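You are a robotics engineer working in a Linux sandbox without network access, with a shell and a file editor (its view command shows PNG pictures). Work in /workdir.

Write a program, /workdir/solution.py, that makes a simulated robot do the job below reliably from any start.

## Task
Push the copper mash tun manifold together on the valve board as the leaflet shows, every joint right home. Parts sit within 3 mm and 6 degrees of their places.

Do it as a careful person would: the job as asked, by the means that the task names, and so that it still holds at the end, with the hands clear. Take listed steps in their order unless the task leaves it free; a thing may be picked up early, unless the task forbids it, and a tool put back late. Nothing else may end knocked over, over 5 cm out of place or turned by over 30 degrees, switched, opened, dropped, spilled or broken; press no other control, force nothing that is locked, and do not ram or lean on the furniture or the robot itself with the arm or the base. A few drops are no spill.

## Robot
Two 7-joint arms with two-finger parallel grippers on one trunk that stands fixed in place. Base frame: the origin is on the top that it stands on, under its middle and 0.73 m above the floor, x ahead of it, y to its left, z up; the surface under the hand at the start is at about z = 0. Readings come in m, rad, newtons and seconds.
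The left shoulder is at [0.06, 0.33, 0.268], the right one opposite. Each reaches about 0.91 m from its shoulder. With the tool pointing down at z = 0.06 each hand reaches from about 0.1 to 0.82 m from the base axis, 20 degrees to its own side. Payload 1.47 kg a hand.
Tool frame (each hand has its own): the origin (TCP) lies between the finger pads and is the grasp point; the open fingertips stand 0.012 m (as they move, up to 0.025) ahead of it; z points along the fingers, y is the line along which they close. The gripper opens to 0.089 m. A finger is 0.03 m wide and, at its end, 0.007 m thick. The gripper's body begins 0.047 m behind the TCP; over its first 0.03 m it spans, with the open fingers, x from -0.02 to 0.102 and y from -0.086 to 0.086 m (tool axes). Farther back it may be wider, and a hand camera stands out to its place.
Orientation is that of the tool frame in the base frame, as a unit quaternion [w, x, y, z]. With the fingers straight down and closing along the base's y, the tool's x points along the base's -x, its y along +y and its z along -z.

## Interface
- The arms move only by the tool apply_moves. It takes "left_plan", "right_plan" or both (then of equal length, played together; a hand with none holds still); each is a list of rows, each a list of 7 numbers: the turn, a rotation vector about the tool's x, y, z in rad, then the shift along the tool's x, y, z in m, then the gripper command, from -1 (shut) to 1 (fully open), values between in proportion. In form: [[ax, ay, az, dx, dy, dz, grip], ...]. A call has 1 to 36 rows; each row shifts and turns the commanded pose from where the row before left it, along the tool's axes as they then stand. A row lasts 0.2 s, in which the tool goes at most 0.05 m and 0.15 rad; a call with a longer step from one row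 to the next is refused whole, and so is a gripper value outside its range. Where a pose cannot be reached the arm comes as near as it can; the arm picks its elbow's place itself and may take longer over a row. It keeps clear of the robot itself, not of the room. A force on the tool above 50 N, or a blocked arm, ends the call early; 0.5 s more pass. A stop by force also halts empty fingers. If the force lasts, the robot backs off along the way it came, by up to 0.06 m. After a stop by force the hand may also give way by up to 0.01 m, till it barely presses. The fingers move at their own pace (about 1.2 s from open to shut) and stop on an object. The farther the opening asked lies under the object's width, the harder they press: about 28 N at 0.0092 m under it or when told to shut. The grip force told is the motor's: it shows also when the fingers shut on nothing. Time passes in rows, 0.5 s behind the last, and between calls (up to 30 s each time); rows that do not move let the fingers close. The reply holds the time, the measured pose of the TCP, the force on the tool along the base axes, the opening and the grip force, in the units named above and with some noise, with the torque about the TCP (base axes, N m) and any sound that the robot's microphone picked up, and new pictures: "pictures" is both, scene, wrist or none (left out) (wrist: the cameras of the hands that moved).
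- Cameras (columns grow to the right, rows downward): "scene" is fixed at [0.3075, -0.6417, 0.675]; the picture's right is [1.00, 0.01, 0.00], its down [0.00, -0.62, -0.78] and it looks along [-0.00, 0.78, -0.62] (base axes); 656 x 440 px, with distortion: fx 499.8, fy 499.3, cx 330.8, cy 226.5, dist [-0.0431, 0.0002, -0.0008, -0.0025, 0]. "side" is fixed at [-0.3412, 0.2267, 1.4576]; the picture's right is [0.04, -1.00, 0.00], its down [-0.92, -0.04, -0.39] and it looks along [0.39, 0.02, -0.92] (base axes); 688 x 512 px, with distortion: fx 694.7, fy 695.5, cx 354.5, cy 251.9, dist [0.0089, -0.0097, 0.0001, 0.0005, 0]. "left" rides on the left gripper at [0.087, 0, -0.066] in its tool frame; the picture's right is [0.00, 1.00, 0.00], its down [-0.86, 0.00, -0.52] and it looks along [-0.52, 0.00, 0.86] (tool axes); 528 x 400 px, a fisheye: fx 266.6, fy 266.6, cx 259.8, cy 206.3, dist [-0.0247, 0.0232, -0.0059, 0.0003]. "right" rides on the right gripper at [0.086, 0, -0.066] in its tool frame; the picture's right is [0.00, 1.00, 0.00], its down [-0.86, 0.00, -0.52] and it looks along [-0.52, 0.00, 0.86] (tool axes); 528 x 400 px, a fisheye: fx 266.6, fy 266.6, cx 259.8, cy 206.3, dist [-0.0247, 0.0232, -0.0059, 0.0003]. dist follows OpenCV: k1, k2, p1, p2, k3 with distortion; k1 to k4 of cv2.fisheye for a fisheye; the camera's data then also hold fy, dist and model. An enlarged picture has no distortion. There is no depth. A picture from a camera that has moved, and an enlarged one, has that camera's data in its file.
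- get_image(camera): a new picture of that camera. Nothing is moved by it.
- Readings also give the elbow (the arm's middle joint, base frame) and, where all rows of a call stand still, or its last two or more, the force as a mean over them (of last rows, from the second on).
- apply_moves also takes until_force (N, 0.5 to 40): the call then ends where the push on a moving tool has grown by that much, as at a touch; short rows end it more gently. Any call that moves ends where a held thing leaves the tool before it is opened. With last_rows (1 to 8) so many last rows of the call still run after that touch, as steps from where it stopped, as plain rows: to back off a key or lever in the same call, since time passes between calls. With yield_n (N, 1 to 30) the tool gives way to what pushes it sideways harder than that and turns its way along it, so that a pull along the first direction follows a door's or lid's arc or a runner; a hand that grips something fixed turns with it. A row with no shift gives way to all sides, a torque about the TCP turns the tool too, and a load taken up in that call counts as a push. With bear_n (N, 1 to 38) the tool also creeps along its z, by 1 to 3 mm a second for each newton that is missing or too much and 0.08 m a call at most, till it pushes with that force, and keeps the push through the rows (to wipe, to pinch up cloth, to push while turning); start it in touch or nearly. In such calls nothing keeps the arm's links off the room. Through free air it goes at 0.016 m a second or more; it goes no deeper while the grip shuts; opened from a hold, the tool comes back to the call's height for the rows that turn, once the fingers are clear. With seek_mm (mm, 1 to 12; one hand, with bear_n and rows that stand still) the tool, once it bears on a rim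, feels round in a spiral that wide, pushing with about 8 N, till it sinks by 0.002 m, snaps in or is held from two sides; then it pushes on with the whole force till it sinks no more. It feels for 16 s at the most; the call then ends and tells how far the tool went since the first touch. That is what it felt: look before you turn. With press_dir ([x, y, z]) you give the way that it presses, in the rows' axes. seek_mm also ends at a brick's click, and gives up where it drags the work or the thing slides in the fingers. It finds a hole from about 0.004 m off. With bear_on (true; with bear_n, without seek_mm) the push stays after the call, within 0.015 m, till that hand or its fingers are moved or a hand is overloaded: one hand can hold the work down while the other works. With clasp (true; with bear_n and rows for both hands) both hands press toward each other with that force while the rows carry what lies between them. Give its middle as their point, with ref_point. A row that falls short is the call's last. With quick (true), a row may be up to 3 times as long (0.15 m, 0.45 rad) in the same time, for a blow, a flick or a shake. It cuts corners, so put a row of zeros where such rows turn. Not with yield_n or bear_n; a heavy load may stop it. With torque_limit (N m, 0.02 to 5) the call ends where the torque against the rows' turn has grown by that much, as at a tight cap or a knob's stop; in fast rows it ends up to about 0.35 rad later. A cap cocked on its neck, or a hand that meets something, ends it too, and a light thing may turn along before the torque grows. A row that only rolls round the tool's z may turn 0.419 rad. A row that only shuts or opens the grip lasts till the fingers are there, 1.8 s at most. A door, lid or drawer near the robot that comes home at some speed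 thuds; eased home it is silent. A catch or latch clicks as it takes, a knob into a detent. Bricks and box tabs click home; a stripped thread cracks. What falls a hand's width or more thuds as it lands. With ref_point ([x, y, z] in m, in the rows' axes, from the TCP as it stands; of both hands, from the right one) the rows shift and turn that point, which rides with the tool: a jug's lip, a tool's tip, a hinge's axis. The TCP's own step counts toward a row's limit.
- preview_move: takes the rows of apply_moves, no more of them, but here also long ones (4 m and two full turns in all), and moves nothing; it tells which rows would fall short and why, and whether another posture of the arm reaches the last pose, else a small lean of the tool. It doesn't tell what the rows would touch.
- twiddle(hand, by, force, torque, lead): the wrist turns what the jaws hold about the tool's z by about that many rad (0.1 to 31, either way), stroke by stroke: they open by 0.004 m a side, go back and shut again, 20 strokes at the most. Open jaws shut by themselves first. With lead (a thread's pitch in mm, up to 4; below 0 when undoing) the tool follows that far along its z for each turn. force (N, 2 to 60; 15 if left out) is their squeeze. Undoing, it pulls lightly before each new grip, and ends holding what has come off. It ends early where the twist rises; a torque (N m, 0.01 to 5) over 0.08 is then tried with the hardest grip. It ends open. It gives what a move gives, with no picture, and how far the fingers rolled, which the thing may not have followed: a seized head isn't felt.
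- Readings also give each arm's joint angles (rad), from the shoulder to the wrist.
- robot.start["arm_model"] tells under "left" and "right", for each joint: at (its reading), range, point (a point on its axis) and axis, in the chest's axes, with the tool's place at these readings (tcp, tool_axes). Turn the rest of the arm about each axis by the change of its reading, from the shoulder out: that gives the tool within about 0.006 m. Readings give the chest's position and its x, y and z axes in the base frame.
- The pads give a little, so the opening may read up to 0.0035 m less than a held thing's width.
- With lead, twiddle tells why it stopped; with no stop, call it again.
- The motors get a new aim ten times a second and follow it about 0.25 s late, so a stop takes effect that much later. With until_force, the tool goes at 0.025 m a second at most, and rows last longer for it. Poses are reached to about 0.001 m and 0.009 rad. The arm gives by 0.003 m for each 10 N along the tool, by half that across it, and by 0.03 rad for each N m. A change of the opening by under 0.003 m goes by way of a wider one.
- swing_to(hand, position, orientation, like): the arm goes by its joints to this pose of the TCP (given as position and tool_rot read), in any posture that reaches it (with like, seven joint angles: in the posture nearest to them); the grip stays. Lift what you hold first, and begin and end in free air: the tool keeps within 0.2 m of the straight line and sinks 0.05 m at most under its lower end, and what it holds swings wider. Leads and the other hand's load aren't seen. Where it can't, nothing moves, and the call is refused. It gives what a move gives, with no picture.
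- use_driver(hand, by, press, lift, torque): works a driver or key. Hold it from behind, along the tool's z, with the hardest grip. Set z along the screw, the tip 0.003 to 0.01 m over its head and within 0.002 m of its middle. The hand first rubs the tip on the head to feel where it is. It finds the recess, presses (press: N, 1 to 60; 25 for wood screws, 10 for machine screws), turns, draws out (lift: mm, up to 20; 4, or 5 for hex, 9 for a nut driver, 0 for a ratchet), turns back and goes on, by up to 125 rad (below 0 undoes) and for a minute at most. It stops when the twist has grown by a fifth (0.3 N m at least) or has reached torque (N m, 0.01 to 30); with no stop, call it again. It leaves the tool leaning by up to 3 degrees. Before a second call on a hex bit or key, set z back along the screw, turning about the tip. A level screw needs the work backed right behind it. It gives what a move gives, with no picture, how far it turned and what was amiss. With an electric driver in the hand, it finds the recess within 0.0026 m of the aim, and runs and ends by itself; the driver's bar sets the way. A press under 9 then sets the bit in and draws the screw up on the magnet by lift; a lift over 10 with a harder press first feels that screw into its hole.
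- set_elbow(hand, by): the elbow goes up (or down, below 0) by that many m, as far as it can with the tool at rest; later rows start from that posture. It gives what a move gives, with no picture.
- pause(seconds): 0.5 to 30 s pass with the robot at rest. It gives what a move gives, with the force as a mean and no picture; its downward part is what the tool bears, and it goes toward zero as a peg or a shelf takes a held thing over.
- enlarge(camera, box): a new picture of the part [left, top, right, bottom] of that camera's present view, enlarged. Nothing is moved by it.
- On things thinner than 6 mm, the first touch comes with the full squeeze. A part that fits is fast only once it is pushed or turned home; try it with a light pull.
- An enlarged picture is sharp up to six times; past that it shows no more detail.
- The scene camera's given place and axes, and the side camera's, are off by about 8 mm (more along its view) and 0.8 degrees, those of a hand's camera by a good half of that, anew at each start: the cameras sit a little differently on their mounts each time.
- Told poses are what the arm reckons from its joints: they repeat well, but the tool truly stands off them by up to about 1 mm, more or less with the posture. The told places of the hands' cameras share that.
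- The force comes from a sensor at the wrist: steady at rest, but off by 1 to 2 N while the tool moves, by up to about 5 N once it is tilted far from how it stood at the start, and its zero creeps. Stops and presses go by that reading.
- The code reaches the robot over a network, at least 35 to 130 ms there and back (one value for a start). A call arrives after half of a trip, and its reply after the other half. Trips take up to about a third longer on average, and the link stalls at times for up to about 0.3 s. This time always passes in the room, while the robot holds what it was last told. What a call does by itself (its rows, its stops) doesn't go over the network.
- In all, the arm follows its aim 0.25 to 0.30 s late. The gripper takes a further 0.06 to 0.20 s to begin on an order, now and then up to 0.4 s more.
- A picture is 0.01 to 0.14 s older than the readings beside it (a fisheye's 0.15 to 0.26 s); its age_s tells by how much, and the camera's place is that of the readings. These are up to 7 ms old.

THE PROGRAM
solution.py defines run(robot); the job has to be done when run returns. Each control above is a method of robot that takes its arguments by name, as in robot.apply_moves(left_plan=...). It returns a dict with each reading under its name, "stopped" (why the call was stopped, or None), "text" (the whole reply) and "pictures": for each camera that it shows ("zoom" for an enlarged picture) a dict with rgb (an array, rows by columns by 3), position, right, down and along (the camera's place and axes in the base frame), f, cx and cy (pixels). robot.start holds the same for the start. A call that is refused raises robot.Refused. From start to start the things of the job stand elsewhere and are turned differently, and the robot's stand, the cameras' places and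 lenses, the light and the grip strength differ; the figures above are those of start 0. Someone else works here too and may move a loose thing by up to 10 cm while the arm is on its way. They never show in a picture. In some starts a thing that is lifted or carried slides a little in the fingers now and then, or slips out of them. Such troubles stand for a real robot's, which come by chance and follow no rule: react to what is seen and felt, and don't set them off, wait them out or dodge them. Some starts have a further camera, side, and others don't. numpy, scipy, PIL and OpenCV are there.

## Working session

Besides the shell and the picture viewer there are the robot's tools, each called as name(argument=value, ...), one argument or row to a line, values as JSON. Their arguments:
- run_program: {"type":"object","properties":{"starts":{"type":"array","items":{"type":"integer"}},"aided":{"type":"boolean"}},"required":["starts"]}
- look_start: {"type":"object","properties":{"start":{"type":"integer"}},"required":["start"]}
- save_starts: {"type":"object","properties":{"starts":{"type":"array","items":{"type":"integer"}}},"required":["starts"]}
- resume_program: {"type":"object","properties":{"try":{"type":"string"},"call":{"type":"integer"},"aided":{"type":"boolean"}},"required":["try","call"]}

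Start 0 reads:
time: 0.0
left_position: [0.3709, 0.5067, 0.3515]
left_tool_rot: [-0.001, 0.0, 1.0, 0.0]
left_ft_force: [0.0, 0.0, 0.0]
left_moment: [0.0, 0.0, 0.0]
left_finger_gap: 0.0888
left_finger_force: 0.0
left_joint angles: [-0.864, -0.422, 0.271, 2.08, 0.11, 1.471, 2.515]
left_elbow: [0.0229, 0.2649, 0.5561]
right_position: [0.4582, 0.0661, 0.2545]
right_tool_rot: [0.0, 0.0, 1.0, 0.0]
right_ft_force: [0.0, 0.0, 0.0]
right_moment: [0.0, 0.0, 0.0]
right_finger_gap: 0.0888
right_finger_force: 0.1
right_joint angles: [0.719, 0.297, 0.073, 1.587, -0.023, 1.258, -2.344]
right_elbow: [0.1601, -0.237, 0.5331]
chest position: [-0.0001, 0.0001, 0.2681]
chest axes: [[1.0, 0.0, 0.0], [0.0, 1.0, 0.0], [0.0, 0.0, 1.0]]
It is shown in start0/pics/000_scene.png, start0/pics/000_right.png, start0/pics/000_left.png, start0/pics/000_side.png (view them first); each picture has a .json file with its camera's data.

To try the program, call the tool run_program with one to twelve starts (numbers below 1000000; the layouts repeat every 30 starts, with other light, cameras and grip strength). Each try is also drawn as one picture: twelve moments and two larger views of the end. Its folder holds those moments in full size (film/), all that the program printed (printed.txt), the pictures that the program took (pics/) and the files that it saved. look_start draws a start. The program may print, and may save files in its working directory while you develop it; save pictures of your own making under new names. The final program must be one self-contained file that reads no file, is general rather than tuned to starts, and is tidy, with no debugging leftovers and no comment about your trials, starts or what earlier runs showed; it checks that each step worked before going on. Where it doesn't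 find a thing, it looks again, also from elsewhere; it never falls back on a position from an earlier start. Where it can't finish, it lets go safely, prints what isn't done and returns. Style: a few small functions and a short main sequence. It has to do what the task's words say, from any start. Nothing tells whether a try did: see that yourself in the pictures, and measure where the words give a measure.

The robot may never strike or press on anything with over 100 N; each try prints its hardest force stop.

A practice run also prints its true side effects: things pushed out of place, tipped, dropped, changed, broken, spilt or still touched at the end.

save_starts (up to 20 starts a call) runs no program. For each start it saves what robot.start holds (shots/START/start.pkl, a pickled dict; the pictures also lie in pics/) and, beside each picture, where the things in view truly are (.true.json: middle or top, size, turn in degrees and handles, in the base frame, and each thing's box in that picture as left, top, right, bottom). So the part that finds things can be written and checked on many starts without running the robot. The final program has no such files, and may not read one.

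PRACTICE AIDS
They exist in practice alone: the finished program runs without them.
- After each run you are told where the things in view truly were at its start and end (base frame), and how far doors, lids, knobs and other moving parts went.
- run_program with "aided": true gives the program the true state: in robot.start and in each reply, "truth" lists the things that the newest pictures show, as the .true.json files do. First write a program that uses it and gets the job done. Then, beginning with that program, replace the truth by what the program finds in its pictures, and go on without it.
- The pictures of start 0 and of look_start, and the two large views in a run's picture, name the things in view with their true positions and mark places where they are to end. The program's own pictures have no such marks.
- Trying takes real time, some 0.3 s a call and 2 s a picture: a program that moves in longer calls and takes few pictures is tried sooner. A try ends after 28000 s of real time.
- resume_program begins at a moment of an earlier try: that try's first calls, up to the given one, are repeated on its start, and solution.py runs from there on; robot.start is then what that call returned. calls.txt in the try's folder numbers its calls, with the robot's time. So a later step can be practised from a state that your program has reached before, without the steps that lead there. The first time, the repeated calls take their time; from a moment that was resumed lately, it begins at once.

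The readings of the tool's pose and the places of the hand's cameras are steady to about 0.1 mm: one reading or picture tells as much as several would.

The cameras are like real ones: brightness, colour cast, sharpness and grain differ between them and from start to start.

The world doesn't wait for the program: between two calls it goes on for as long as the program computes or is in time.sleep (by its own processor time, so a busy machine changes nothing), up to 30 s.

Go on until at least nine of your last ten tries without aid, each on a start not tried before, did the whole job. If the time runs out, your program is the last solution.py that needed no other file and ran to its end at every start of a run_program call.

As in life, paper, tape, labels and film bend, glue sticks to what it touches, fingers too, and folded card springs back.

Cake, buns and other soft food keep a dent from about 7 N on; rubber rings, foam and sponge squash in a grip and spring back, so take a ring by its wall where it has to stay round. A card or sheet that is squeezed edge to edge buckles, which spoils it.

```bash
cd /workdir; ls -laR . | head -50; cat start0/pics/*.json; nproc; free -g; python3 -V
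```

```text
.:
total 16
drwxr-xr-x  4 agent agent 4096 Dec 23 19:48 .
drwxr-xr-x 22 root  root  4096 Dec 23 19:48 ..
drwxr-xr-x  2 agent agent 4096 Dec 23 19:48 pics
drwxr-xr-x  3 agent agent 4096 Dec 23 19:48 start0

./pics:
total 8
drwxr-xr-x 2 agent agent 4096 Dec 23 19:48 .
drwxr-xr-x 4 agent agent 4096 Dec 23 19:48 ..

./start0:
total 12
drwxr-xr-x 3 agent agent 4096 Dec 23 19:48 .
drwxr-xr-x 4 agent agent 4096 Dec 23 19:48 ..
drwxr-xr-x 2 agent agent 4096 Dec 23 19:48 pics

./start0/pics:
total 1472
drwxr-xr-x 2 agent agent   4096 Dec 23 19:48 .
drwxr-xr-x 3 agent agent   4096 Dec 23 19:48 ..
-rw-r--r-- 1 agent agent    269 Jan  1  1970 000_left.json
-rw-r--r-- 1 agent agent 302310 Jan  1  1970 000_left.png
-rw-r--r-- 1 agent agent    271 Jan  1  1970 000_right.json
-rw-r--r-- 1 agent agent 283832 Jan  1  1970 000_right.png
-rw-r--r-- 1 agent agent    273 Jan  1  1970 000_scene.json
-rw-r--r-- 1 agent agent 368359 Jan  1  1970 000_scene.png
-rw-r--r-- 1 agent agent    275 Jan  1  1970 000_side.json
-rw-r--r-- 1 agent agent 522088 Jan  1  1970 000_side.png
{"position": [0.2849, 0.5067, 0.419], "right": [-0.0007, 1.0, 0.0006], "down": [0.8562, 0.0003, 0.5166], "along": [0.5166, 0.0008, -0.8562], "f": 266.6, "cx": 259.8, "cy": 206.3, "fy": 266.6, "dist": [-0.0247, 0.0232, -0.0059, 0.0003], "model": "fisheye", "age_s": 0.2}{"position": [0.3716, 0.0662, 0.3209], "right": [-0.0012, 1.0, 0.0008], "down": [0.8557, 0.0005, 0.5176], "along": [0.5176, 0.0013, -0.8557], "f": 266.6, "cx": 259.8, "cy": 206.3, "fy": 266.6, "dist": [-0.0247, 0.0232, -0.0059, 0.0003], "model": "fisheye", "age_s": 0.23}{"position": [0.3075, -0.6417, 0.675], "right": [1.0, 0.005, 0.0], "down": [0.0031, -0.6201, -0.7845], "along": [-0.0039, 0.7845, -0.6201], "f": 499.8, "cx": 330.8, "cy": 226.5, "fy":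 499.3, "dist": [-0.0431, 0.0002, -0.0008, -0.0025, 0], "model": "radial", "age_s": 0.106}{"position": [-0.3412, 0.2267, 1.4576], "right": [0.0404, -0.9992, 0.0], "down": [-0.9207, -0.0373, -0.3884], "along": [0.3881, 0.0157, -0.9215], "f": 694.7, "cx": 354.5, "cy": 251.9, "fy": 695.5, "dist": [0.0089, -0.0097, 0.0001, 0.0005, 0], "model": "radial", "age_s": 0.1}2
               total        used        free      shared  buff/cache   available
Mem:               3           0           3           0           0           3
Swap:              0           0           0
Python 3.13.15
```

View /workdir/start0/pics/000_scene.png

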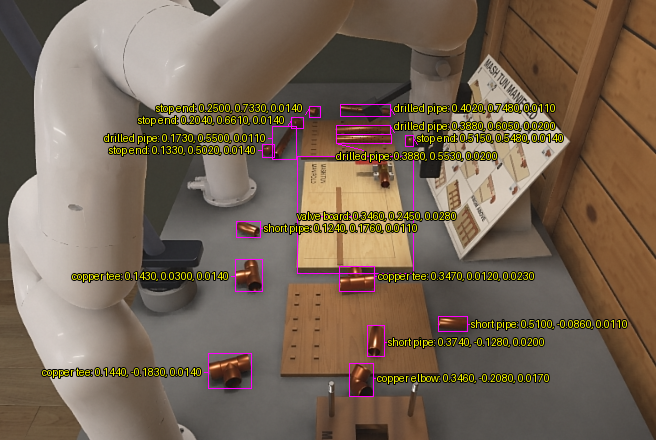

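View /workdir/start0/pics/000_right.png

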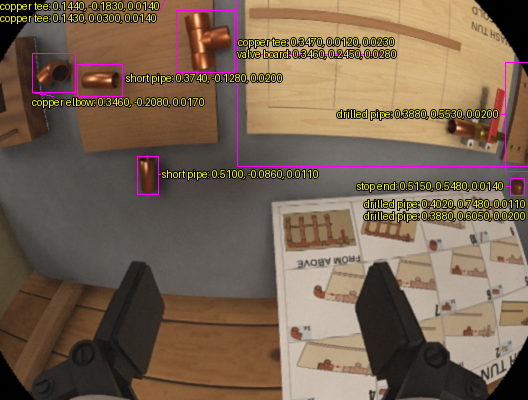

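View /workdir/start0/pics/000_left.png

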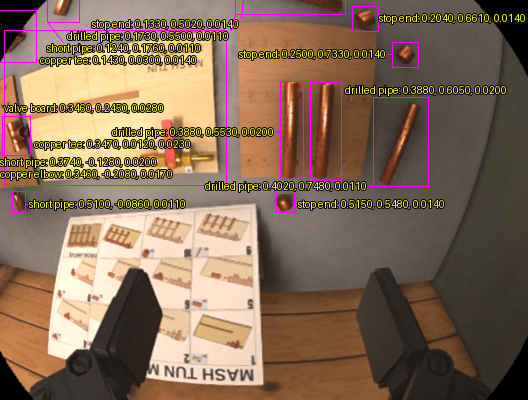

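View /workdir/start0/pics/000_side.png

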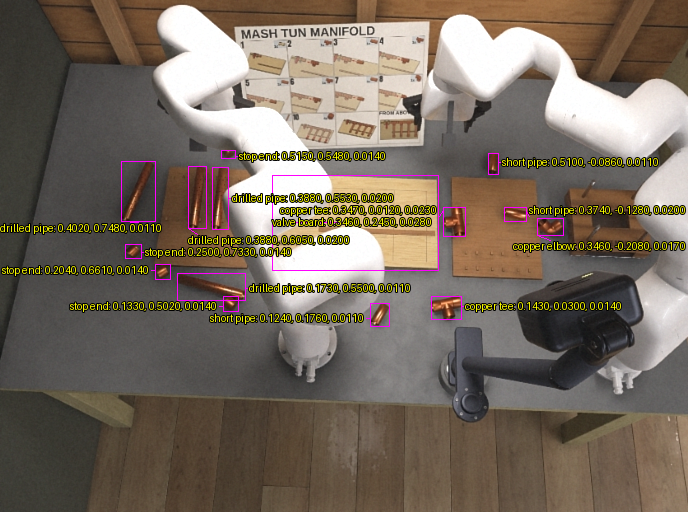

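save_starts(
  starts=[0,1,2,3,4,5,6,7,8,9,10,11,12,13,14,15,16,17,18,19],
)

```text
shots/0: start.pkl, pics/000_scene.true.json, pics/000_right.true.json, pics/000_left.true.json, pics/000_side.true.json
shots/1: start.pkl, pics/000_scene.true.json, pics/000_right.true.json, pics/000_left.true.json, pics/000_side.true.json
shots/2: start.pkl, pics/000_scene.true.json, pics/000_right.true.json, pics/000_left.true.json, pics/000_side.true.json
shots/3: start.pkl, pics/000_scene.true.json, pics/000_right.true.json, pics/000_left.true.json, pics/000_side.true.json
shots/4: start.pkl, pics/000_scene.true.json, pics/000_right.true.json, pics/000_left.true.json, pics/000_side.true.json
shots/5: start.pkl, pics/000_scene.true.json, pics/000_right.true.json, pics/000_left.true.json, pics/000_side.true.json
shots/6: start.pkl, pics/000_scene.true.json, pics/000_right.true.json, pics/000_left.true.json, pics/000_side.true.json
shots/7: start.pkl, pics/000_scene.true.json, pics/000_right.true.json, pics/000_left.true.json, pics/000_side.true.json
shots/8: start.pkl, pics/000_scene.true.json, pics/000_right.true.json, pics/000_left.true.json, pics/000_side.true.json
shots/9: start.pkl, pics/000_scene.true.json, pics/000_right.true.json, pics/000_left.true.json, pics/000_side.true.json
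shots/10: start.pkl, pics/000_scene.true.json, pics/000_right.true.json, pics/000_left.true.json, pics/000_side.true.json
shots/11: start.pkl, pics/000_scene.true.json, pics/000_right.true.json, pics/000_left.true.json, pics/000_side.true.json
shots/12: start.pkl, pics/000_scene.true.json, pics/000_right.true.json, pics/000_left.true.json, pics/000_side.true.json
shots/13: start.pkl, pics/000_scene.true.json, pics/000_right.true.json, pics/000_left.true.json, pics/000_side.true.json
shots/14: start.pkl, pics/000_scene.true.json, pics/000_right.true.json, pics/000_left.true.json, pics/000_side.true.json
shots/15: start.pkl, pics/000_scene.true.json, pics/000_right.true.json, pics/000_left.true.json, pics/000_side.true.json
shots/16: start.pkl, pics/000_scene.true.json, pics/000_right.true.json, pics/000_left.true.json, pics/000_side.true.json
shots/17: start.pkl, pics/000_scene.true.json, pics/000_right.true.json, pics/000_left.true.json, pics/000_side.true.json
shots/18: start.pkl, pics/000_scene.true.json, pics/000_right.true.json, pics/000_left.true.json, pics/000_side.true.json
shots/19: start.pkl, pics/000_scene.true.json, pics/000_right.true.json, pics/000_left.true.json, pics/000_side.true.json
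```

```bash
cd /workdir; ls -R shots | head -40; ls pics | head; cat shots/0/pics/*scene*.true.json; python3 -c "
import pickle
s=pickle.load(open('shots/0/start.pkl','rb'))
for k,v in s.items():
    if k!='pictures': print(k, v)
for k,v in s['pictures'].items(): print(k, {a:b for a,b in v.items() if a!='rgb'})
"; pip list 2>/dev/null; which gcc g++ cc
```

```text
shots:
0
1
10
11
12
13
14
15
16
17
18
19
2
3
4
5
6
7
8
9

shots/0:
pics
start.pkl

shots/0/pics:
000_left.json
000_left.png
000_left.true.json
000_right.json
000_right.png
000_right.true.json
000_scene.json
000_scene.png
000_scene.true.json
000_side.json
000_side.png
000_side.true.json

{"time_s": 0.0, "things": [{"name": "valve board", "centre": [0.346, 0.245, 0.028], "size": [0.39, 0.224, 0.057], "yaw": -90.0, "tilt": 0, "foot_top_z": [0.0, 0.057], "box": [297, 156, 413, 273]}, {"name": "drilled pipe", "centre": [0.402, 0.748, 0.011], "size": [0.022, 0.15, 0.022], "yaw": 76.0, "tilt": 0, "foot_top_z": [0.0, 0.022], "box": [340, 104, 390, 116]}, {"name": "stop end", "centre": [0.515, 0.548, 0.014], "size": [0.027, 0.022, 0.027], "yaw": -62.0, "tilt": 0, "foot_top_z": [0.0, 0.027], "box": [405, 135, 413, 146]}, {"name": "drilled pipe", "centre": [0.388, 0.605, 0.02], "size": [0.022, 0.15, 0.022], "yaw": -90.0, "tilt": 4, "foot_top_z": [0.008, 0.032], "box": [336, 125, 390, 134]}, {"name": "stop end", "centre": [0.133, 0.502, 0.014], "size": [0.027, 0.022, 0.027], "yaw": -32.0, "tilt": 0, "foot_top_z": [0.0, 0.027], "box": [262, 144, 274, 157]}, {"name": "drilled pipe", "centre": [0.388, 0.553, 0.02], "size": [0.022, 0.15, 0.022], "yaw": -90.0, "tilt": 4, "foot_top_z": [0.008, 0.032], "box": [336, 134, 391, 143]}, {"name": "stop end", "centre": [0.25, 0.733, 0.014], "size": [0.027, 0.022, 0.027], "yaw": 50.0,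 "tilt": 0, "foot_top_z": [0.0, 0.027], "box": [309, 106, 320, 117]}, {"name": "drilled pipe", "centre": [0.173, 0.55, 0.011], "size": [0.022, 0.15, 0.022], "yaw": 167.0, "tilt": 94, "foot_top_z": [-0.001, 0.023], "box": [272, 126, 296, 159]}, {"name": "stop end", "centre": [0.204, 0.661, 0.014], "size": [0.027, 0.022, 0.027], "yaw": 33.0, "tilt": 0, "foot_top_z": [0.0, 0.027], "box": [291, 117, 303, 128]}, {"name": "copper tee", "centre": [0.347, 0.012, 0.023], "size": [0.062, 0.045, 0.027], "yaw": -173.0, "tilt": 0, "foot_top_z": [0.009, 0.036], "box": [339, 266, 374, 291]}, {"name": "short pipe", "centre": [0.374, -0.128, 0.02], "size": [0.046, 0.022, 0.022], "yaw": 80.0, "tilt": 11, "foot_top_z": [0.007, 0.033], "box": [367, 325, 384, 356]}, {"name": "copper tee", "centre": [0.144, -0.183, 0.014], "size": [0.062, 0.045, 0.027], "yaw": 18.0, "tilt": 0, "foot_top_z": [0.0, 0.027], "box": [208, 353, 251, 388]}, {"name": "short pipe", "centre": [0.124, 0.176, 0.011], "size": [0.046, 0.022, 0.022], "yaw": 151.0, "tilt": 0, "foot_top_z": [0.0, 0.022], "box": [236, 221, 260, 237]}, {"name": "copper tee", "centre": [0.143, 0.03, 0.014], "size": [0.062, 0.045, 0.027], "yaw": -76.0, "tilt": 0, "foot_top_z": [0.0, 0.027], "box": [235, 259, 262, 291]}, {"name": "short pipe", "centre": [0.51, -0.086, 0.011], "size": [0.046, 0.022, 0.022], "yaw": -7.0, "tilt": 0, "foot_top_z": [0.0, 0.022], "box": [438, 316, 467, 331]}, {"name": "copper elbow", "centre": [0.346, -0.208, 0.017], "size": [0.045, 0.045, 0.027], "yaw": -125.0, "tilt": 132, "foot_top_z": [-0.015, 0.049], "box": [349, 363, 373, 396]}]}stopped None
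text time: 0.0
left_position: [0.3709, 0.5067, 0.3515]
left_tool_rot: [-0.001, 0.0, 1.0, 0.0]
left_ft_force: [0.0, 0.0, 0.0]
left_moment: [0.0, 0.0, 0.0]
left_finger_gap: 0.0888
left_finger_force: 0.0
left_joint angles: [-0.864, -0.422, 0.271, 2.08, 0.11, 1.471, 2.515]
left_elbow: [0.0229, 0.2649, 0.5561]
right_position: [0.4582, 0.0661, 0.2545]
right_tool_rot: [0.0, 0.0, 1.0, 0.0]
right_ft_force: [0.0, 0.0, 0.0]
right_moment: [0.0, 0.0, 0.0]
right_finger_gap: 0.0888
right_finger_force: 0.1
right_joint angles: [0.719, 0.297, 0.073, 1.587, -0.023, 1.258, -2.344]
right_elbow: [0.1601, -0.237, 0.5331]
chest position: [-0.0001, 0.0001, 0.2681]
chest axes: [[1.0, 0.0, 0.0], [0.0, 1.0, 0.0], [0.0, 0.0, 1.0]]
time 0.0
left_position [0.3709, 0.5067, 0.3515]
left_tool_rot [-0.001, 0.0, 1.0, 0.0]
left_ft_force [0.0, 0.0, 0.0]
left_moment [0.0, 0.0, 0.0]
left_finger_gap 0.0888
left_finger_force 0.0
left_joint angles [-0.864, -0.422, 0.271, 2.08, 0.11, 1.471, 2.515]
left_elbow [0.0229, 0.2649, 0.5561]
right_position [0.4582, 0.0661, 0.2545]
right_tool_rot [0.0, 0.0, 1.0, 0.0]
right_ft_force [0.0, 0.0, 0.0]
right_moment [0.0, 0.0, 0.0]
right_finger_gap 0.0888
right_finger_force 0.1
right_joint angles [0.719, 0.297, 0.073, 1.587, -0.023, 1.258, -2.344]
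right_elbow [0.1601, -0.237, 0.5331]
chest position [-0.0001, 0.0001, 0.2681]
chest axes [[1.0, 0.0, 0.0], [0.0, 1.0, 0.0], [0.0, 0.0, 1.0]]
arm_model {'left': {'at': [-0.86307, -0.42254, 0.27018, 2.08043, 0.10943, 1.47131, 2.5145], 'range': [[-3.05433, 3.05433], [-2.02458, 2.05949], [-3.05433, 3.05433], [-0.05236, 3.15905], [-3.05433, 3.05433], [-1.65806, 3.10669], [-3.05433, 3.05433]], 'point': [[0.06, 0.33, 0.0], [0.06, 0.33, 0.0], [-0.0181, 0.2387, 0.2673], [0.0225, 0.2647, 0.288], [0.3098, 0.4622, 0.3304], [0.3098, 0.4622, 0.3304], [0.3713, 0.5068, 0.2334]], 'axis': [[0.0, 0.0, -1.0], [-0.7598, 0.6501, 0.0], [0.2666, 0.3116, -0.9121], [-0.5741, 0.8115, 0.1094], [-0.8059, -0.5836, 0.1], [-0.5865, 0.81, 0.0007], [0.001, -0.0002, 1.0]], 'slides': [False, False, False, False, False, False, False], 'tcp': [0.3711, 0.5068, 0.0836], 'tool_axes': [[-1.0, 0.0005, 0.001], [0.0005, 1.0, 0.0002], [-0.001, 0.0002, -1.0]]}, 'right': {'at': [0.71995, 0.29723, 0.074, 1.58685, -0.02234, 1.25768, -2.34415], 'range': [[-3.05433, 3.05433], [-2.02458, 2.05949], [-3.05433, 3.05433], [-0.05236, 3.15905], [-3.05433, 3.05433], [-1.65806, 3.10669], [-3.05433, 3.05433]], 'point': [[0.06, -0.33, 0.0], [0.06, -0.33, 0.0], [0.1245, -0.2734, 0.2802], [0.1596, -0.2375, 0.2649], [0.4051, 0.0116, 0.2333], [0.4051, 0.0116, 0.2333], [0.4582, 0.0661, 0.1363]], 'axis': [[0.0, 0.0, 1.0], [-0.6593, 0.7519, 0.0], [0.2202, 0.1931, 0.9562], [-0.7107, 0.7032, 0.0217], [0.6645, 0.6811, -0.3074], [-0.7157, 0.6984, 0.0004], [0.0001, 0.0007, -1.0]], 'slides': [False, False, False, False, False, False, False], 'tcp': [0.4582, 0.0662, -0.0135], 'tool_axes': [[-1.0, -0.0001, -0.0001], [-0.0001, 1.0, 0.0007], [0.0001, 0.0007, -1.0]]}}
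scene {'position': array([ 0.3075, -0.6417,  0.675 ]), 'right': array([1.   , 0.005, 0.   ]), 'down': array([ 0.0031, -0.6201, -0.7845]), 'along': array([-0.0039,  0.7845, -0.6201]), 'f': 499.8, 'cx': 330.8, 'cy': 226.5, 'fy': 499.3, 'dist': array([-0.0431,  0.0002, -0.0008, -0.0025,  0.    ]), 'model': 'radial', 'age_s': 0.106}
right {'position': array([0.3716, 0.0662, 0.3209]), 'right': array([-1.2e-03,  1.0e+00,  8.0e-04]), 'down': array([8.557e-01, 5.000e-04, 5.176e-01]), 'along': array([ 0.5176,  0.0013, -0.8557]), 'f': 266.6, 'cx': 259.8, 'cy': 206.3, 'fy': 266.6, 'dist': array([-0.0247,  0.0232, -0.0059,  0.0003]), 'model': 'fisheye', 'age_s': 0.23}
left {'position': array([0.2849, 0.5067, 0.419 ]), 'right': array([-7.e-04,  1.e+00,  6.e-04]), 'down': array([8.562e-01, 3.000e-04, 5.166e-01]), 'along': array([ 5.166e-01,  8.000e-04, -8.562e-01]), 'f': 266.6, 'cx': 259.8, 'cy': 206.3, 'fy': 266.6, 'dist': array([-0.0247,  0.0232, -0.0059,  0.0003]), 'model': 'fisheye', 'age_s': 0.2}
side {'position': array([-0.3412,  0.2267,  1.4576]), 'right': array([ 0.0404, -0.9992,  0.    ]), 'down': array([-0.9207, -0.0373, -0.3884]), 'along': array([ 0.3881,  0.0157, -0.9215]), 'f': 694.7, 'cx': 354.5, 'cy': 251.9, 'fy': 695.5, 'dist': array([ 0.0089, -0.0097,  0.0001,  0.0005,  0.    ]), 'model': 'radial', 'age_s': 0.1}which: no gcc in (/usr/local/sbin:/usr/local/bin:/usr/sbin:/usr/bin:/sbin:/bin)
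which: no g++ in (/usr/local/sbin:/usr/local/bin:/usr/sbin:/usr/bin:/sbin:/bin)
which: no cc in (/usr/local/sbin:/usr/local/bin:/usr/sbin:/usr/bin:/sbin:/bin)
```

```bash
cd /workdir; python3 -c "
import json,glob
for s in range(20):
    th={}
    for f in glob.glob(f'shots/{s}/pics/*.true.json'):
        for t in json.load(open(f))['things']:
            th[(t['name'],tuple(t['centre']))]=t
    print('---',s,len(th))
    for k in sorted(th):
        t=th[k]; print('  ',t['name'],t['centre'],t['size'],t['yaw'],t['tilt'],t['foot_top_z'], {a:b for a,b in t.items() if a not in ('name','centre','size','yaw','tilt','foot_top_z','box')})
" | head -150
python3 -c "
import cv2,numpy as np
for cam in ['side','scene']:
  for g in range(0,20,4):
    ims=[cv2.imread(f'shots/{s}/pics/000_{cam}.png') for s in range(g,g+4)]
    ims=[cv2.resize(i,(860,640)) for i in ims]
    cv2.imwrite(f'/tmp/m_{cam}_{g}.png',np.vstack([np.hstack(ims[:2]),np.hstack(ims[2:])]))
"; python3 -c "
import numpy, scipy, cv2, PIL; print(numpy.__version__, scipy.__version__, cv2.__version__, PIL.__version__)"; python3 -c "import matplotlib"
```

```text
--- 0 16
   copper elbow [0.346, -0.208, 0.017] [0.045, 0.045, 0.027] -125.0 132 [-0.015, 0.049] {}
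   copper tee [0.143, 0.03, 0.014] [0.062, 0.045, 0.027] -76.0 0 [0.0, 0.027] {}
   copper tee [0.144, -0.183, 0.014] [0.062, 0.045, 0.027] 18.0 0 [0.0, 0.027] {}
   copper tee [0.347, 0.012, 0.023] [0.062, 0.045, 0.027] -173.0 0 [0.009, 0.036] {}
   drilled pipe [0.173, 0.55, 0.011] [0.022, 0.15, 0.022] 167.0 94 [-0.001, 0.023] {}
   drilled pipe [0.388, 0.553, 0.02] [0.022, 0.15, 0.022] -90.0 4 [0.008, 0.032] {}
   drilled pipe [0.388, 0.605, 0.02] [0.022, 0.15, 0.022] -90.0 4 [0.008, 0.032] {}
   drilled pipe [0.402, 0.748, 0.011] [0.022, 0.15, 0.022] 76.0 0 [0.0, 0.022] {}
   short pipe [0.124, 0.176, 0.011] [0.046, 0.022, 0.022] 151.0 0 [0.0, 0.022] {}
   short pipe [0.374, -0.128, 0.02] [0.046, 0.022, 0.022] 80.0 11 [0.007, 0.033] {}
   short pipe [0.51, -0.086, 0.011] [0.046, 0.022, 0.022] -7.0 0 [0.0, 0.022] {}
   stop end [0.133, 0.502, 0.014] [0.027, 0.022, 0.027] -32.0 0 [0.0, 0.027] {}
   stop end [0.204, 0.661, 0.014] [0.027, 0.022, 0.027] 33.0 0 [0.0, 0.027] {}
   stop end [0.25, 0.733, 0.014] [0.027, 0.022, 0.027] 50.0 0 [0.0, 0.027] {}
   stop end [0.515, 0.548, 0.014] [0.027, 0.022, 0.027] -62.0 0 [0.0, 0.027] {}
   valve board [0.346, 0.245, 0.028] [0.39, 0.224, 0.057] -90.0 0 [0.0, 0.057] {}
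--- 1 16
   copper elbow [0.34, -0.07, 0.023] [0.045, 0.045, 0.027] 66.0 0 [0.009, 0.036] {}
   copper tee [0.109, 0.139, 0.014] [0.062, 0.045, 0.027] -125.0 0 [0.0, 0.027] {}
   copper tee [0.142, 0.251, 0.014] [0.062, 0.045, 0.027] -31.0 0 [0.0, 0.027] {}
   copper tee [0.357, 0.063, 0.023] [0.062, 0.045, 0.027] -90.0 0 [0.009, 0.036] {}
   drilled pipe [0.061, 0.673, 0.011] [0.022, 0.15, 0.022] 17.0 0 [0.0, 0.022] {}
   drilled pipe [0.242, 0.875, 0.011] [0.022, 0.15, 0.022] -50.0 0 [0.0, 0.022] {}
   drilled pipe [0.402, 0.747, 0.02] [0.022, 0.15, 0.022] -86.0 4 [0.008, 0.032] {}
   drilled pipe [0.412, 0.591, 0.02] [0.022, 0.15, 0.022] -86.0 4 [0.008, 0.032] {}
   short pipe [0.173, -0.111, 0.011] [0.046, 0.022, 0.022] 28.0 0 [0.0, 0.022] {}
   short pipe [0.504, 0.09, 0.011] [0.046, 0.022, 0.022] 50.0 72 [-0.003, 0.025] {}
   short pipe [0.512, -0.078, 0.011] [0.046, 0.022, 0.022] -171.0 0 [0.0, 0.022] {}
   stop end [0.18, 0.463, 0.014] [0.027, 0.022, 0.027] 123.0 0 [0.0, 0.027] {}
   stop end [0.461, 0.853, 0.014] [0.027, 0.022, 0.027] -158.0 0 [0.0, 0.027] {}
   stop end [0.477, 0.703, 0.023] [0.027, 0.022, 0.027] 172.0 0 [0.009, 0.036] {}
   stop end [0.549, 0.722, 0.014] [0.027, 0.022, 0.027] -126.0 0 [0.0, 0.027] {}
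   valve board [0.346, 0.345, 0.028] [0.39, 0.224, 0.057] -90.0 0 [0.0, 0.057] {}
--- 2 16
   copper elbow [0.352, -0.01, 0.023] [0.045, 0.045, 0.027] 78.0 0 [0.009, 0.036] {}
   copper tee [0.092, 0.121, 0.014] [0.062, 0.045, 0.027] -167.0 0 [0.0, 0.027] {}
   copper tee [0.149, -0.028, 0.014] [0.062, 0.045, 0.027] 155.0 0 [0.0, 0.027] {}
   copper tee [0.522, -0.055, 0.014] [0.062, 0.045, 0.027] 65.0 0 [0.0, 0.027] {}
   drilled pipe [0.111, 0.8, 0.011] [0.022, 0.15, 0.022] -143.0 0 [0.0, 0.022] {}
   drilled pipe [0.382, 0.762, 0.02] [0.022, 0.15, 0.022] 159.0 11 [0.007, 0.033] {}
   drilled pipe [0.388, 0.601, 0.02] [0.022, 0.15, 0.022] -90.0 4 [0.008, 0.032] {}
   drilled pipe [0.499, 0.811, 0.011] [0.022, 0.15, 0.022] 2.0 145 [-0.004, 0.026] {}
   short pipe [0.152, -0.101, 0.011] [0.046, 0.022, 0.022] -11.0 0 [0.0, 0.022] {}
   short pipe [0.196, 0.181, 0.011] [0.046, 0.022, 0.022] 58.0 0 [0.0, 0.022] {}
   short pipe [0.435, 0.083, 0.02] [0.046, 0.022, 0.022] 43.0 0 [0.009, 0.031] {}
   stop end [0.163, 0.583, 0.014] [0.027, 0.022, 0.027] 32.0 0 [0.0, 0.027] {}
   stop end [0.178, 0.345, 0.014] [0.027, 0.022, 0.027] 149.0 0 [0.0, 0.027] {}
   stop end [0.198, 0.612, 0.014] [0.027, 0.022, 0.027] -93.0 90 [0.0, 0.027] {}
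   stop end [0.312, 0.718, 0.023] [0.027, 0.022, 0.027] -60.0 0 [0.009, 0.036] {}
   valve board [0.35, 0.346, 0.028] [0.39, 0.224, 0.057] -90.0 0 [0.0, 0.057] {}
--- 3 16
   copper elbow [0.207, -0.199, 0.019] [0.045, 0.045, 0.027] -81.0 16 [-0.001, 0.039] {}
   copper tee [0.38, -0.234, 0.023] [0.062, 0.045, 0.027] 179.0 0 [0.009, 0.036] {}
   copper tee [0.441, -0.384, 0.023] [0.062, 0.045, 0.027] 53.0 0 [0.009, 0.036] {}
   copper tee [0.604, -0.232, 0.014] [0.062, 0.045, 0.027] 22.0 0 [0.0, 0.027] {}
   drilled pipe [0.23, 0.531, 0.011] [0.022, 0.15, 0.022] -88.0 0 [0.0, 0.022] {}
   drilled pipe [0.421, 0.352, 0.02] [0.022, 0.15, 0.022] -90.0 4 [0.008, 0.032] {}
   drilled pipe [0.461, 0.302, 0.02] [0.022, 0.15, 0.022] 85.0 3 [0.008, 0.032] {}
   drilled pipe [0.503, 0.561, 0.011] [0.022, 0.15, 0.022] -132.0 18 [-0.003, 0.025] {}
   short pipe [0.118, -0.206, 0.011] [0.046, 0.022, 0.022] -33.0 0 [0.0, 0.022] {}
   short pipe [0.285, -0.156, 0.011] [0.046, 0.022, 0.022] 0.0 146 [-0.004, 0.026] {}
   short pipe [0.307, -0.26, 0.02] [0.046, 0.022, 0.022] 166.0 0 [0.009, 0.031] {}
   stop end [0.152, 0.05, 0.014] [0.027, 0.022, 0.027] 174.0 0 [0.0, 0.027] {}
   stop end [0.19, 0.219, 0.014] [0.027, 0.022, 0.027] 41.0 0 [0.0, 0.027] {}
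   stop end [0.336, 0.442, 0.023] [0.027, 0.022, 0.027] 33.0 0 [0.009, 0.036] {}
   stop end [0.339, 0.296, 0.023] [0.027, 0.022, 0.027] 75.0 0 [0.009, 0.036] {}
   valve board [0.345, 0.052, 0.028] [0.39, 0.224, 0.057] -89.0 0 [0.0, 0.057] {}
--- 4 16
   copper elbow [0.23, -0.416, 0.014] [0.045, 0.045, 0.027] 41.0 0 [0.0, 0.027] {}
   copper tee [0.117, -0.158, 0.014] [0.062, 0.045, 0.027] -171.0 0 [0.0, 0.027] {}
   copper tee [0.435, -0.363, 0.023] [0.062, 0.045, 0.027] -41.0 0 [0.009, 0.036] {}
   copper tee [0.52, -0.256, 0.014] [0.062, 0.045, 0.027] 59.0 0 [0.0, 0.027] {}
   drilled pipe [0.198, 0.438, 0.011] [0.022, 0.15, 0.022] -5.0 0 [0.0, 0.022] {}
   drilled pipe [0.348, 0.58, 0.011] [0.022, 0.15, 0.022] 147.0 0 [0.0, 0.022] {}
   drilled pipe [0.388, 0.353, 0.02] [0.022, 0.15, 0.022] -90.0 4 [0.008, 0.032] {}
   drilled pipe [0.388, 0.405, 0.02] [0.022, 0.15, 0.022] -90.0 4 [0.008, 0.032] {}
   short pipe [0.19, -0.136, 0.011] [0.046, 0.022, 0.022] -128.0 0 [0.0, 0.022] {}
   short pipe [0.294, -0.403, 0.016] [0.046, 0.022, 0.022] -75.0 14 [-0.001, 0.032] {}
   short pipe [0.469, -0.188, 0.02] [0.046, 0.022, 0.022] -8.0 11 [0.007, 0.033] {}
   stop end [0.194, 0.299, 0.014] [0.027, 0.022, 0.027] 34.0 0 [0.0, 0.027] {}
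   stop end [0.265, 0.562, 0.014] [0.027, 0.022, 0.027] 140.0 0 [0.0, 0.027] {}
   stop end [0.281, 0.279, 0.023] [0.027, 0.022, 0.027] -178.0 0 [0.009, 0.036] {}
   stop end [0.459, 0.565, 0.014] [0.027, 0.022, 0.027] -43.0 0 [0.0, 0.027] {}
   valve board [0.346, 0.045, 0.028] [0.39, 0.224, 0.057] -90.0 0 [0.0, 0.057] {}
--- 5 16
   copper elbow [0.444, -0.168, 0.023] [0.045, 0.045, 0.027] 141.0 0 [0.009, 0.036] {}
   copper tee [0.14, -0.172, 0.014] [0.062, 0.045, 0.027] -123.0 0 [0.0, 0.027] {}
   copper tee [0.345, -0.01, 0.023] [0.062, 0.045, 0.027] -25.0 0 [0.009, 0.036] {}
   copper tee [0.544, -0.131, 0.014] [0.062, 0.045, 0.027] 63.0 0 [0.0, 0.027] {}
   drilled pipe [0.14, 0.501, 0.011] [0.022, 0.15, 0.022] -141.0 149 [-0.004, 0.026] {}
   drilled pipe [0.232, 0.673, 0.02] [0.022, 0.15, 0.022] -47.0 11 [0.007, 0.033] {}
   drilled pipe [0.388, 0.501, 0.02] [0.022, 0.15, 0.022] -90.0 4 [0.008, 0.032] {}
   drilled pipe [0.388, 0.553, 0.02] [0.022, 0.15, 0.022] -90.0 4 [0.008, 0.032] {}
   short pipe [0.098, -0.07, 0.011] [0.046, 0.022, 0.022] -180.0 0 [0.0, 0.022] {}
   short pipe [0.131, 0.154, 0.011] [0.046, 0.022, 0.022] 102.0 0 [0.0, 0.022] {}
   short pipe [0.165, -0.048, 0.011] [0.046, 0.022, 0.022] -45.0 0 [0.0, 0.022] {}
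   stop end [0.274, 0.778, 0.014] [0.027, 0.022, 0.027] -54.0 0 [0.0, 0.027] {}
   stop end [0.354, 0.597, 0.023] [0.027, 0.022, 0.027] -62.0 0 [0.009, 0.036] {}
   stop end [0.517, 0.502, 0.014] [0.027, 0.022, 0.027] -68.0 0 [0.0, 0.027] {}
   stop end [0.562, 0.669, 0.014] [0.027, 0.022, 0.027] 165.0 0 [0.0, 0.027] {}
   valve board [0.332, 0.254, 0.028] [0.39, 0.224, 0.057] -90.0 0 [0.0, 0.057] {}
--- 6 16
   copper elbow [0.516, -0.694, 0.014] [0.045, 0.045, 0.027] 78.0 0 [0.0, 0.027] {}
   copper tee [0.155, -0.711, 0.014] [0.062, 0.045, 0.027] -31.0 0 [0.0, 0.027] {}
   copper tee [0.327, -0.574, 0.023] [0.062, 0.045, 0.027] -163.0 0 [0.009, 0.036] {}
   copper tee [0.518, -0.589, 0.014] [0.062, 0.045, 0.027] 23.0 0 [0.0, 0.027] {}
   drilled pipe [0.319, 0.259, 0.011] [0.022, 0.15, 0.022] -123.0 0 [0.0, 0.022] {}
   drilled pipe [0.397, 0.091, 0.02] [0.022, 0.15, 0.022] -88.0 4 [0.008, 0.032] {}
   drilled pipe [0.399, 0.039, 0.02] [0.022, 0.15, 0.022] -88.0 4 [0.008, 0.032] {}
   drilled pipe [0.444, -0.01, 0.02] [0.022, 0.15, 0.022] 93.0 7 [0.008, 0.032] {}
   short pipe [0.094, -0.589, 0.011] [0.046, 0.022, 0.022] 87.0 0 [0.0, 0.022] {}
   short pipe [0.1, -0.44, 0.011] [0.046, 0.022, 0.022] 163.0 0 [0.0, 0.022] {}
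   short pipe [0.449, -0.518, 0.02] [0.046, 0.022, 0.022] 25.0 0 [0.009, 0.031] {}
   stop end [0.102, 0.123, 0.014] [0.027, 0.022, 0.027] 133.0 0 [0.0, 0.027] {}
   stop end [0.118, -0.03, 0.014] [0.027, 0.022, 0.027] 98.0 0 [0.0, 0.027] {}
   stop end [0.171, -0.18, 0.014] [0.027, 0.022, 0.027] -31.0 0 [0.0, 0.027] {}
   stop end [0.185, 0.013, 0.014] [0.027, 0.022, 0.027] -118.0 0 [0.0, 0.027] {}
   valve board [0.328, -0.263, 0.028] [0.39, 0.224, 0.057] -93.0 0 [0.0, 0.057] {}
--- 7 16
   copper elbow [0.436, -0.352, 0.023] [0.045, 0.045, 0.027] 162.0 0 [0.009, 0.036] {}
   copper tee [0.297, -0.257, 0.023] [0.062, 0.045, 0.027] -102.0 0 [0.009, 0.036] {}
   copper tee [0.491, -0.255, 0.019] [0.062, 0.045, 0.027] 9.0 11 [-0.001, 0.038] {}
   copper tee [0.517, -0.363, 0.014] [0.062, 0.045, 0.027] 151.0 0 [0.0, 0.027] {}
   drilled pipe [0.279, 0.539, 0.011] [0.022, 0.15, 0.022] -102.0 0 [0.0, 0.022] {}
   drilled pipe [0.388, 0.301, 0.02] [0.022, 0.15, 0.022] -90.0 4 [0.008, 0.032] {}
   drilled pipe [0.388, 0.353, 0.02] [0.022, 0.15, 0.022] -90.0 4 [0.008, 0.032] {}
   drilled pipe [0.388, 0.405, 0.02] [0.022, 0.15, 0.022] -90.0 4 [0.008, 0.032] {}
   short pipe [0.12, -0.002, 0.011] [0.046, 0.022, 0.022] -92.0 0 [0.0, 0.022] {}
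   short pipe [0.18, -0.268, 0.011] [0.046, 0.022, 0.022] -60.0 0 [0.0, 0.022] {}
   short pipe [0.267, -0.446, 0.011] [0.046, 0.022, 0.022] -142.0 85 [-0.001, 0.023] {}
   stop end [0.193, 0.401, 0.014] [0.027, 0.022, 0.027] -79.0 90 [0.0, 0.027] {}
   stop end [0.422, 0.53, 0.014] [0.027, 0.022, 0.027] -153.0 0 [0.0, 0.027] {}
   stop end [0.47, 0.464, 0.023] [0.027, 0.022, 0.027] 12.0 0 [0.009, 0.036] {}
   stop end [0.516, 0.287, 0.014] [0.027, 0.022, 0.027] -72.0 0 [0.0, 0.027] {}
   valve board [0.341, 0.051, 0.028] [0.39, 0.224, 0.057] -91.0 0 [0.0, 0.057] {}
--- 8 16
   copper elbow [0.117, -0.601, 0.014] [0.045, 0.045, 0.027] 50.0 0 [0.0, 0.027] {}
   copper tee [0.063, -0.436, 0.014] [0.062, 0.045, 0.027] 21.0 0 [0.0, 0.027] {}
   copper tee [0.137, -0.237, 0.014] [0.062, 0.045, 0.027] -128.0 0 [0.0, 0.027] {}
   copper tee [0.515, -0.674, 0.014] [0.062, 0.045, 0.027] 92.0 0 [0.0, 0.027] {}
   drilled pipe [0.14, -0.014, 0.011] [0.022, 0.15, 0.022] 139.0 0 [0.0, 0.022] {}
   drilled pipe [0.368, -0.062, 0.011] [0.022, 0.15, 0.022] -91.0 163 [-0.003, 0.025] {}
   drilled pipe [0.388, 0.105, 0.02] [0.022, 0.15, 0.022] -90.0 4 [0.008, 0.032] {}
   drilled pipe [0.408, 0.219, 0.017] [0.022, 0.15, 0.022] 0.0 12 [-0.002, 0.036] {}
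   short pipe [0.349, -0.643, 0.02] [0.046, 0.022, 0.022] 73.0 0 [0.009, 0.031] {}
   short pipe [0.391, -0.555, 0.02] [0.046, 0.022, 0.022] 161.0 0 [0.009, 0.031] {}
   short pipe [0.518, -0.549, 0.011] [0.046, 0.022, 0.022] -163.0 0 [0.0, 0.022] {}
   stop end [0.173, 0.231, 0.014] [0.027, 0.022, 0.027] -9.0 0 [0.0, 0.027] {}
   stop end [0.304, 0.065, 0.023] [0.027, 0.022, 0.027] -113.0 0 [0.009, 0.036] {}
2.3.5 1.16.1 4.12.0 12.3.0Traceback (most recent call last):
  File "<string>", line 10, in <module>
    t=th[k]; print('  ',t['name'],t['centre'],t['size'],t['yaw'],t['tilt'],t['foot_top_z'], {a:b for a,b in t.items() if a not in ('name','centre','size','yaw','tilt','foot_top_z','box')})
             ~~~~~^^^^^^^^^^^^^^^^^^^^^^^^^^^^^^^^^^^^^^^^^^^^^^^^^^^^^^^^^^^^^^^^^^^^^^^^^^^^^^^^^^^^^^^^^^^^^^^^^^^^^^^^^^^^^^^^^^^^^^^^^^^^^^^^^^^^^^^^^^^^^^^^^^^^^^^^^^^^^^^^^^^^^^^^^^
BrokenPipeError: [Errno 32] Broken pipe
Traceback (most recent call last):
  File "<string>", line 1, in <module>
    import matplotlib
ModuleNotFoundError: No module named 'matplotlib'
```

View /tmp/m_side_0.png

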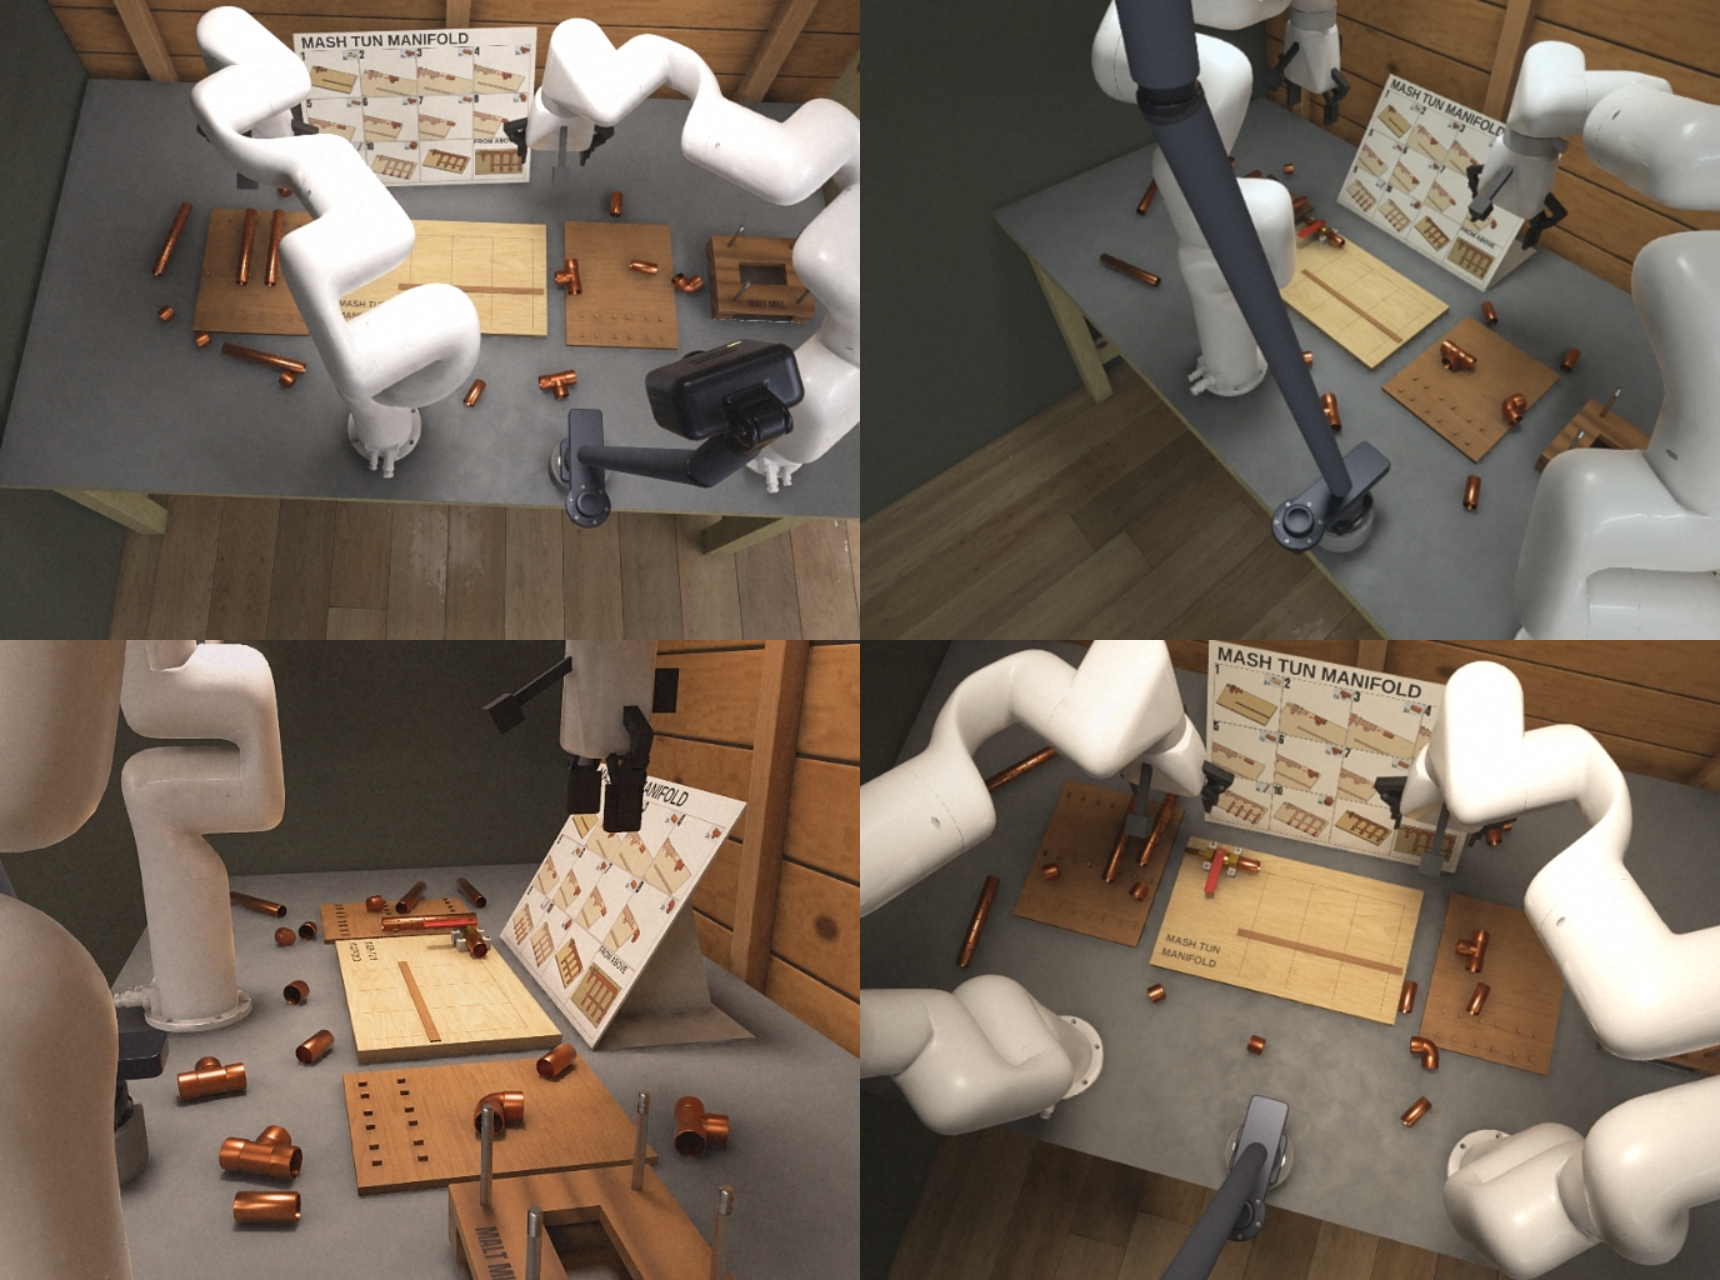

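```bash
cd /workdir; cat > solution.py <<'EOF'
import numpy as np, json
def run(robot):
    print(robot.start.keys())
    print(json.dumps(robot.start.get('truth'), default=str))
    print([m for m in dir(robot) if not m.startswith('_')])
    r=robot.enlarge(camera='side', box=[230,15,435,155])
    print(r['text']); print({k:v for k,v in r['pictures']['zoom'].items() if k!='rgb'}, r['pictures']['zoom']['rgb'].shape)
    for box in ([235,35,335,100],[330,35,430,100],[235,85,335,150],[330,85,430,150]):
        r=robot.enlarge(camera='side', box=box)
    r=robot.enlarge(camera='left', box=[40,200,270,390])
    print({k:v for k,v in r['pictures']['zoom'].items() if k!='rgb'}, r['pictures']['zoom']['rgb'].shape)
    r=robot.enlarge(camera='left', box=[130,120,240,190])
    r=robot.enlarge(camera='right', box=[270,190,400,290])
    print(r['text'])
EOF
```

```text
(no output)
```

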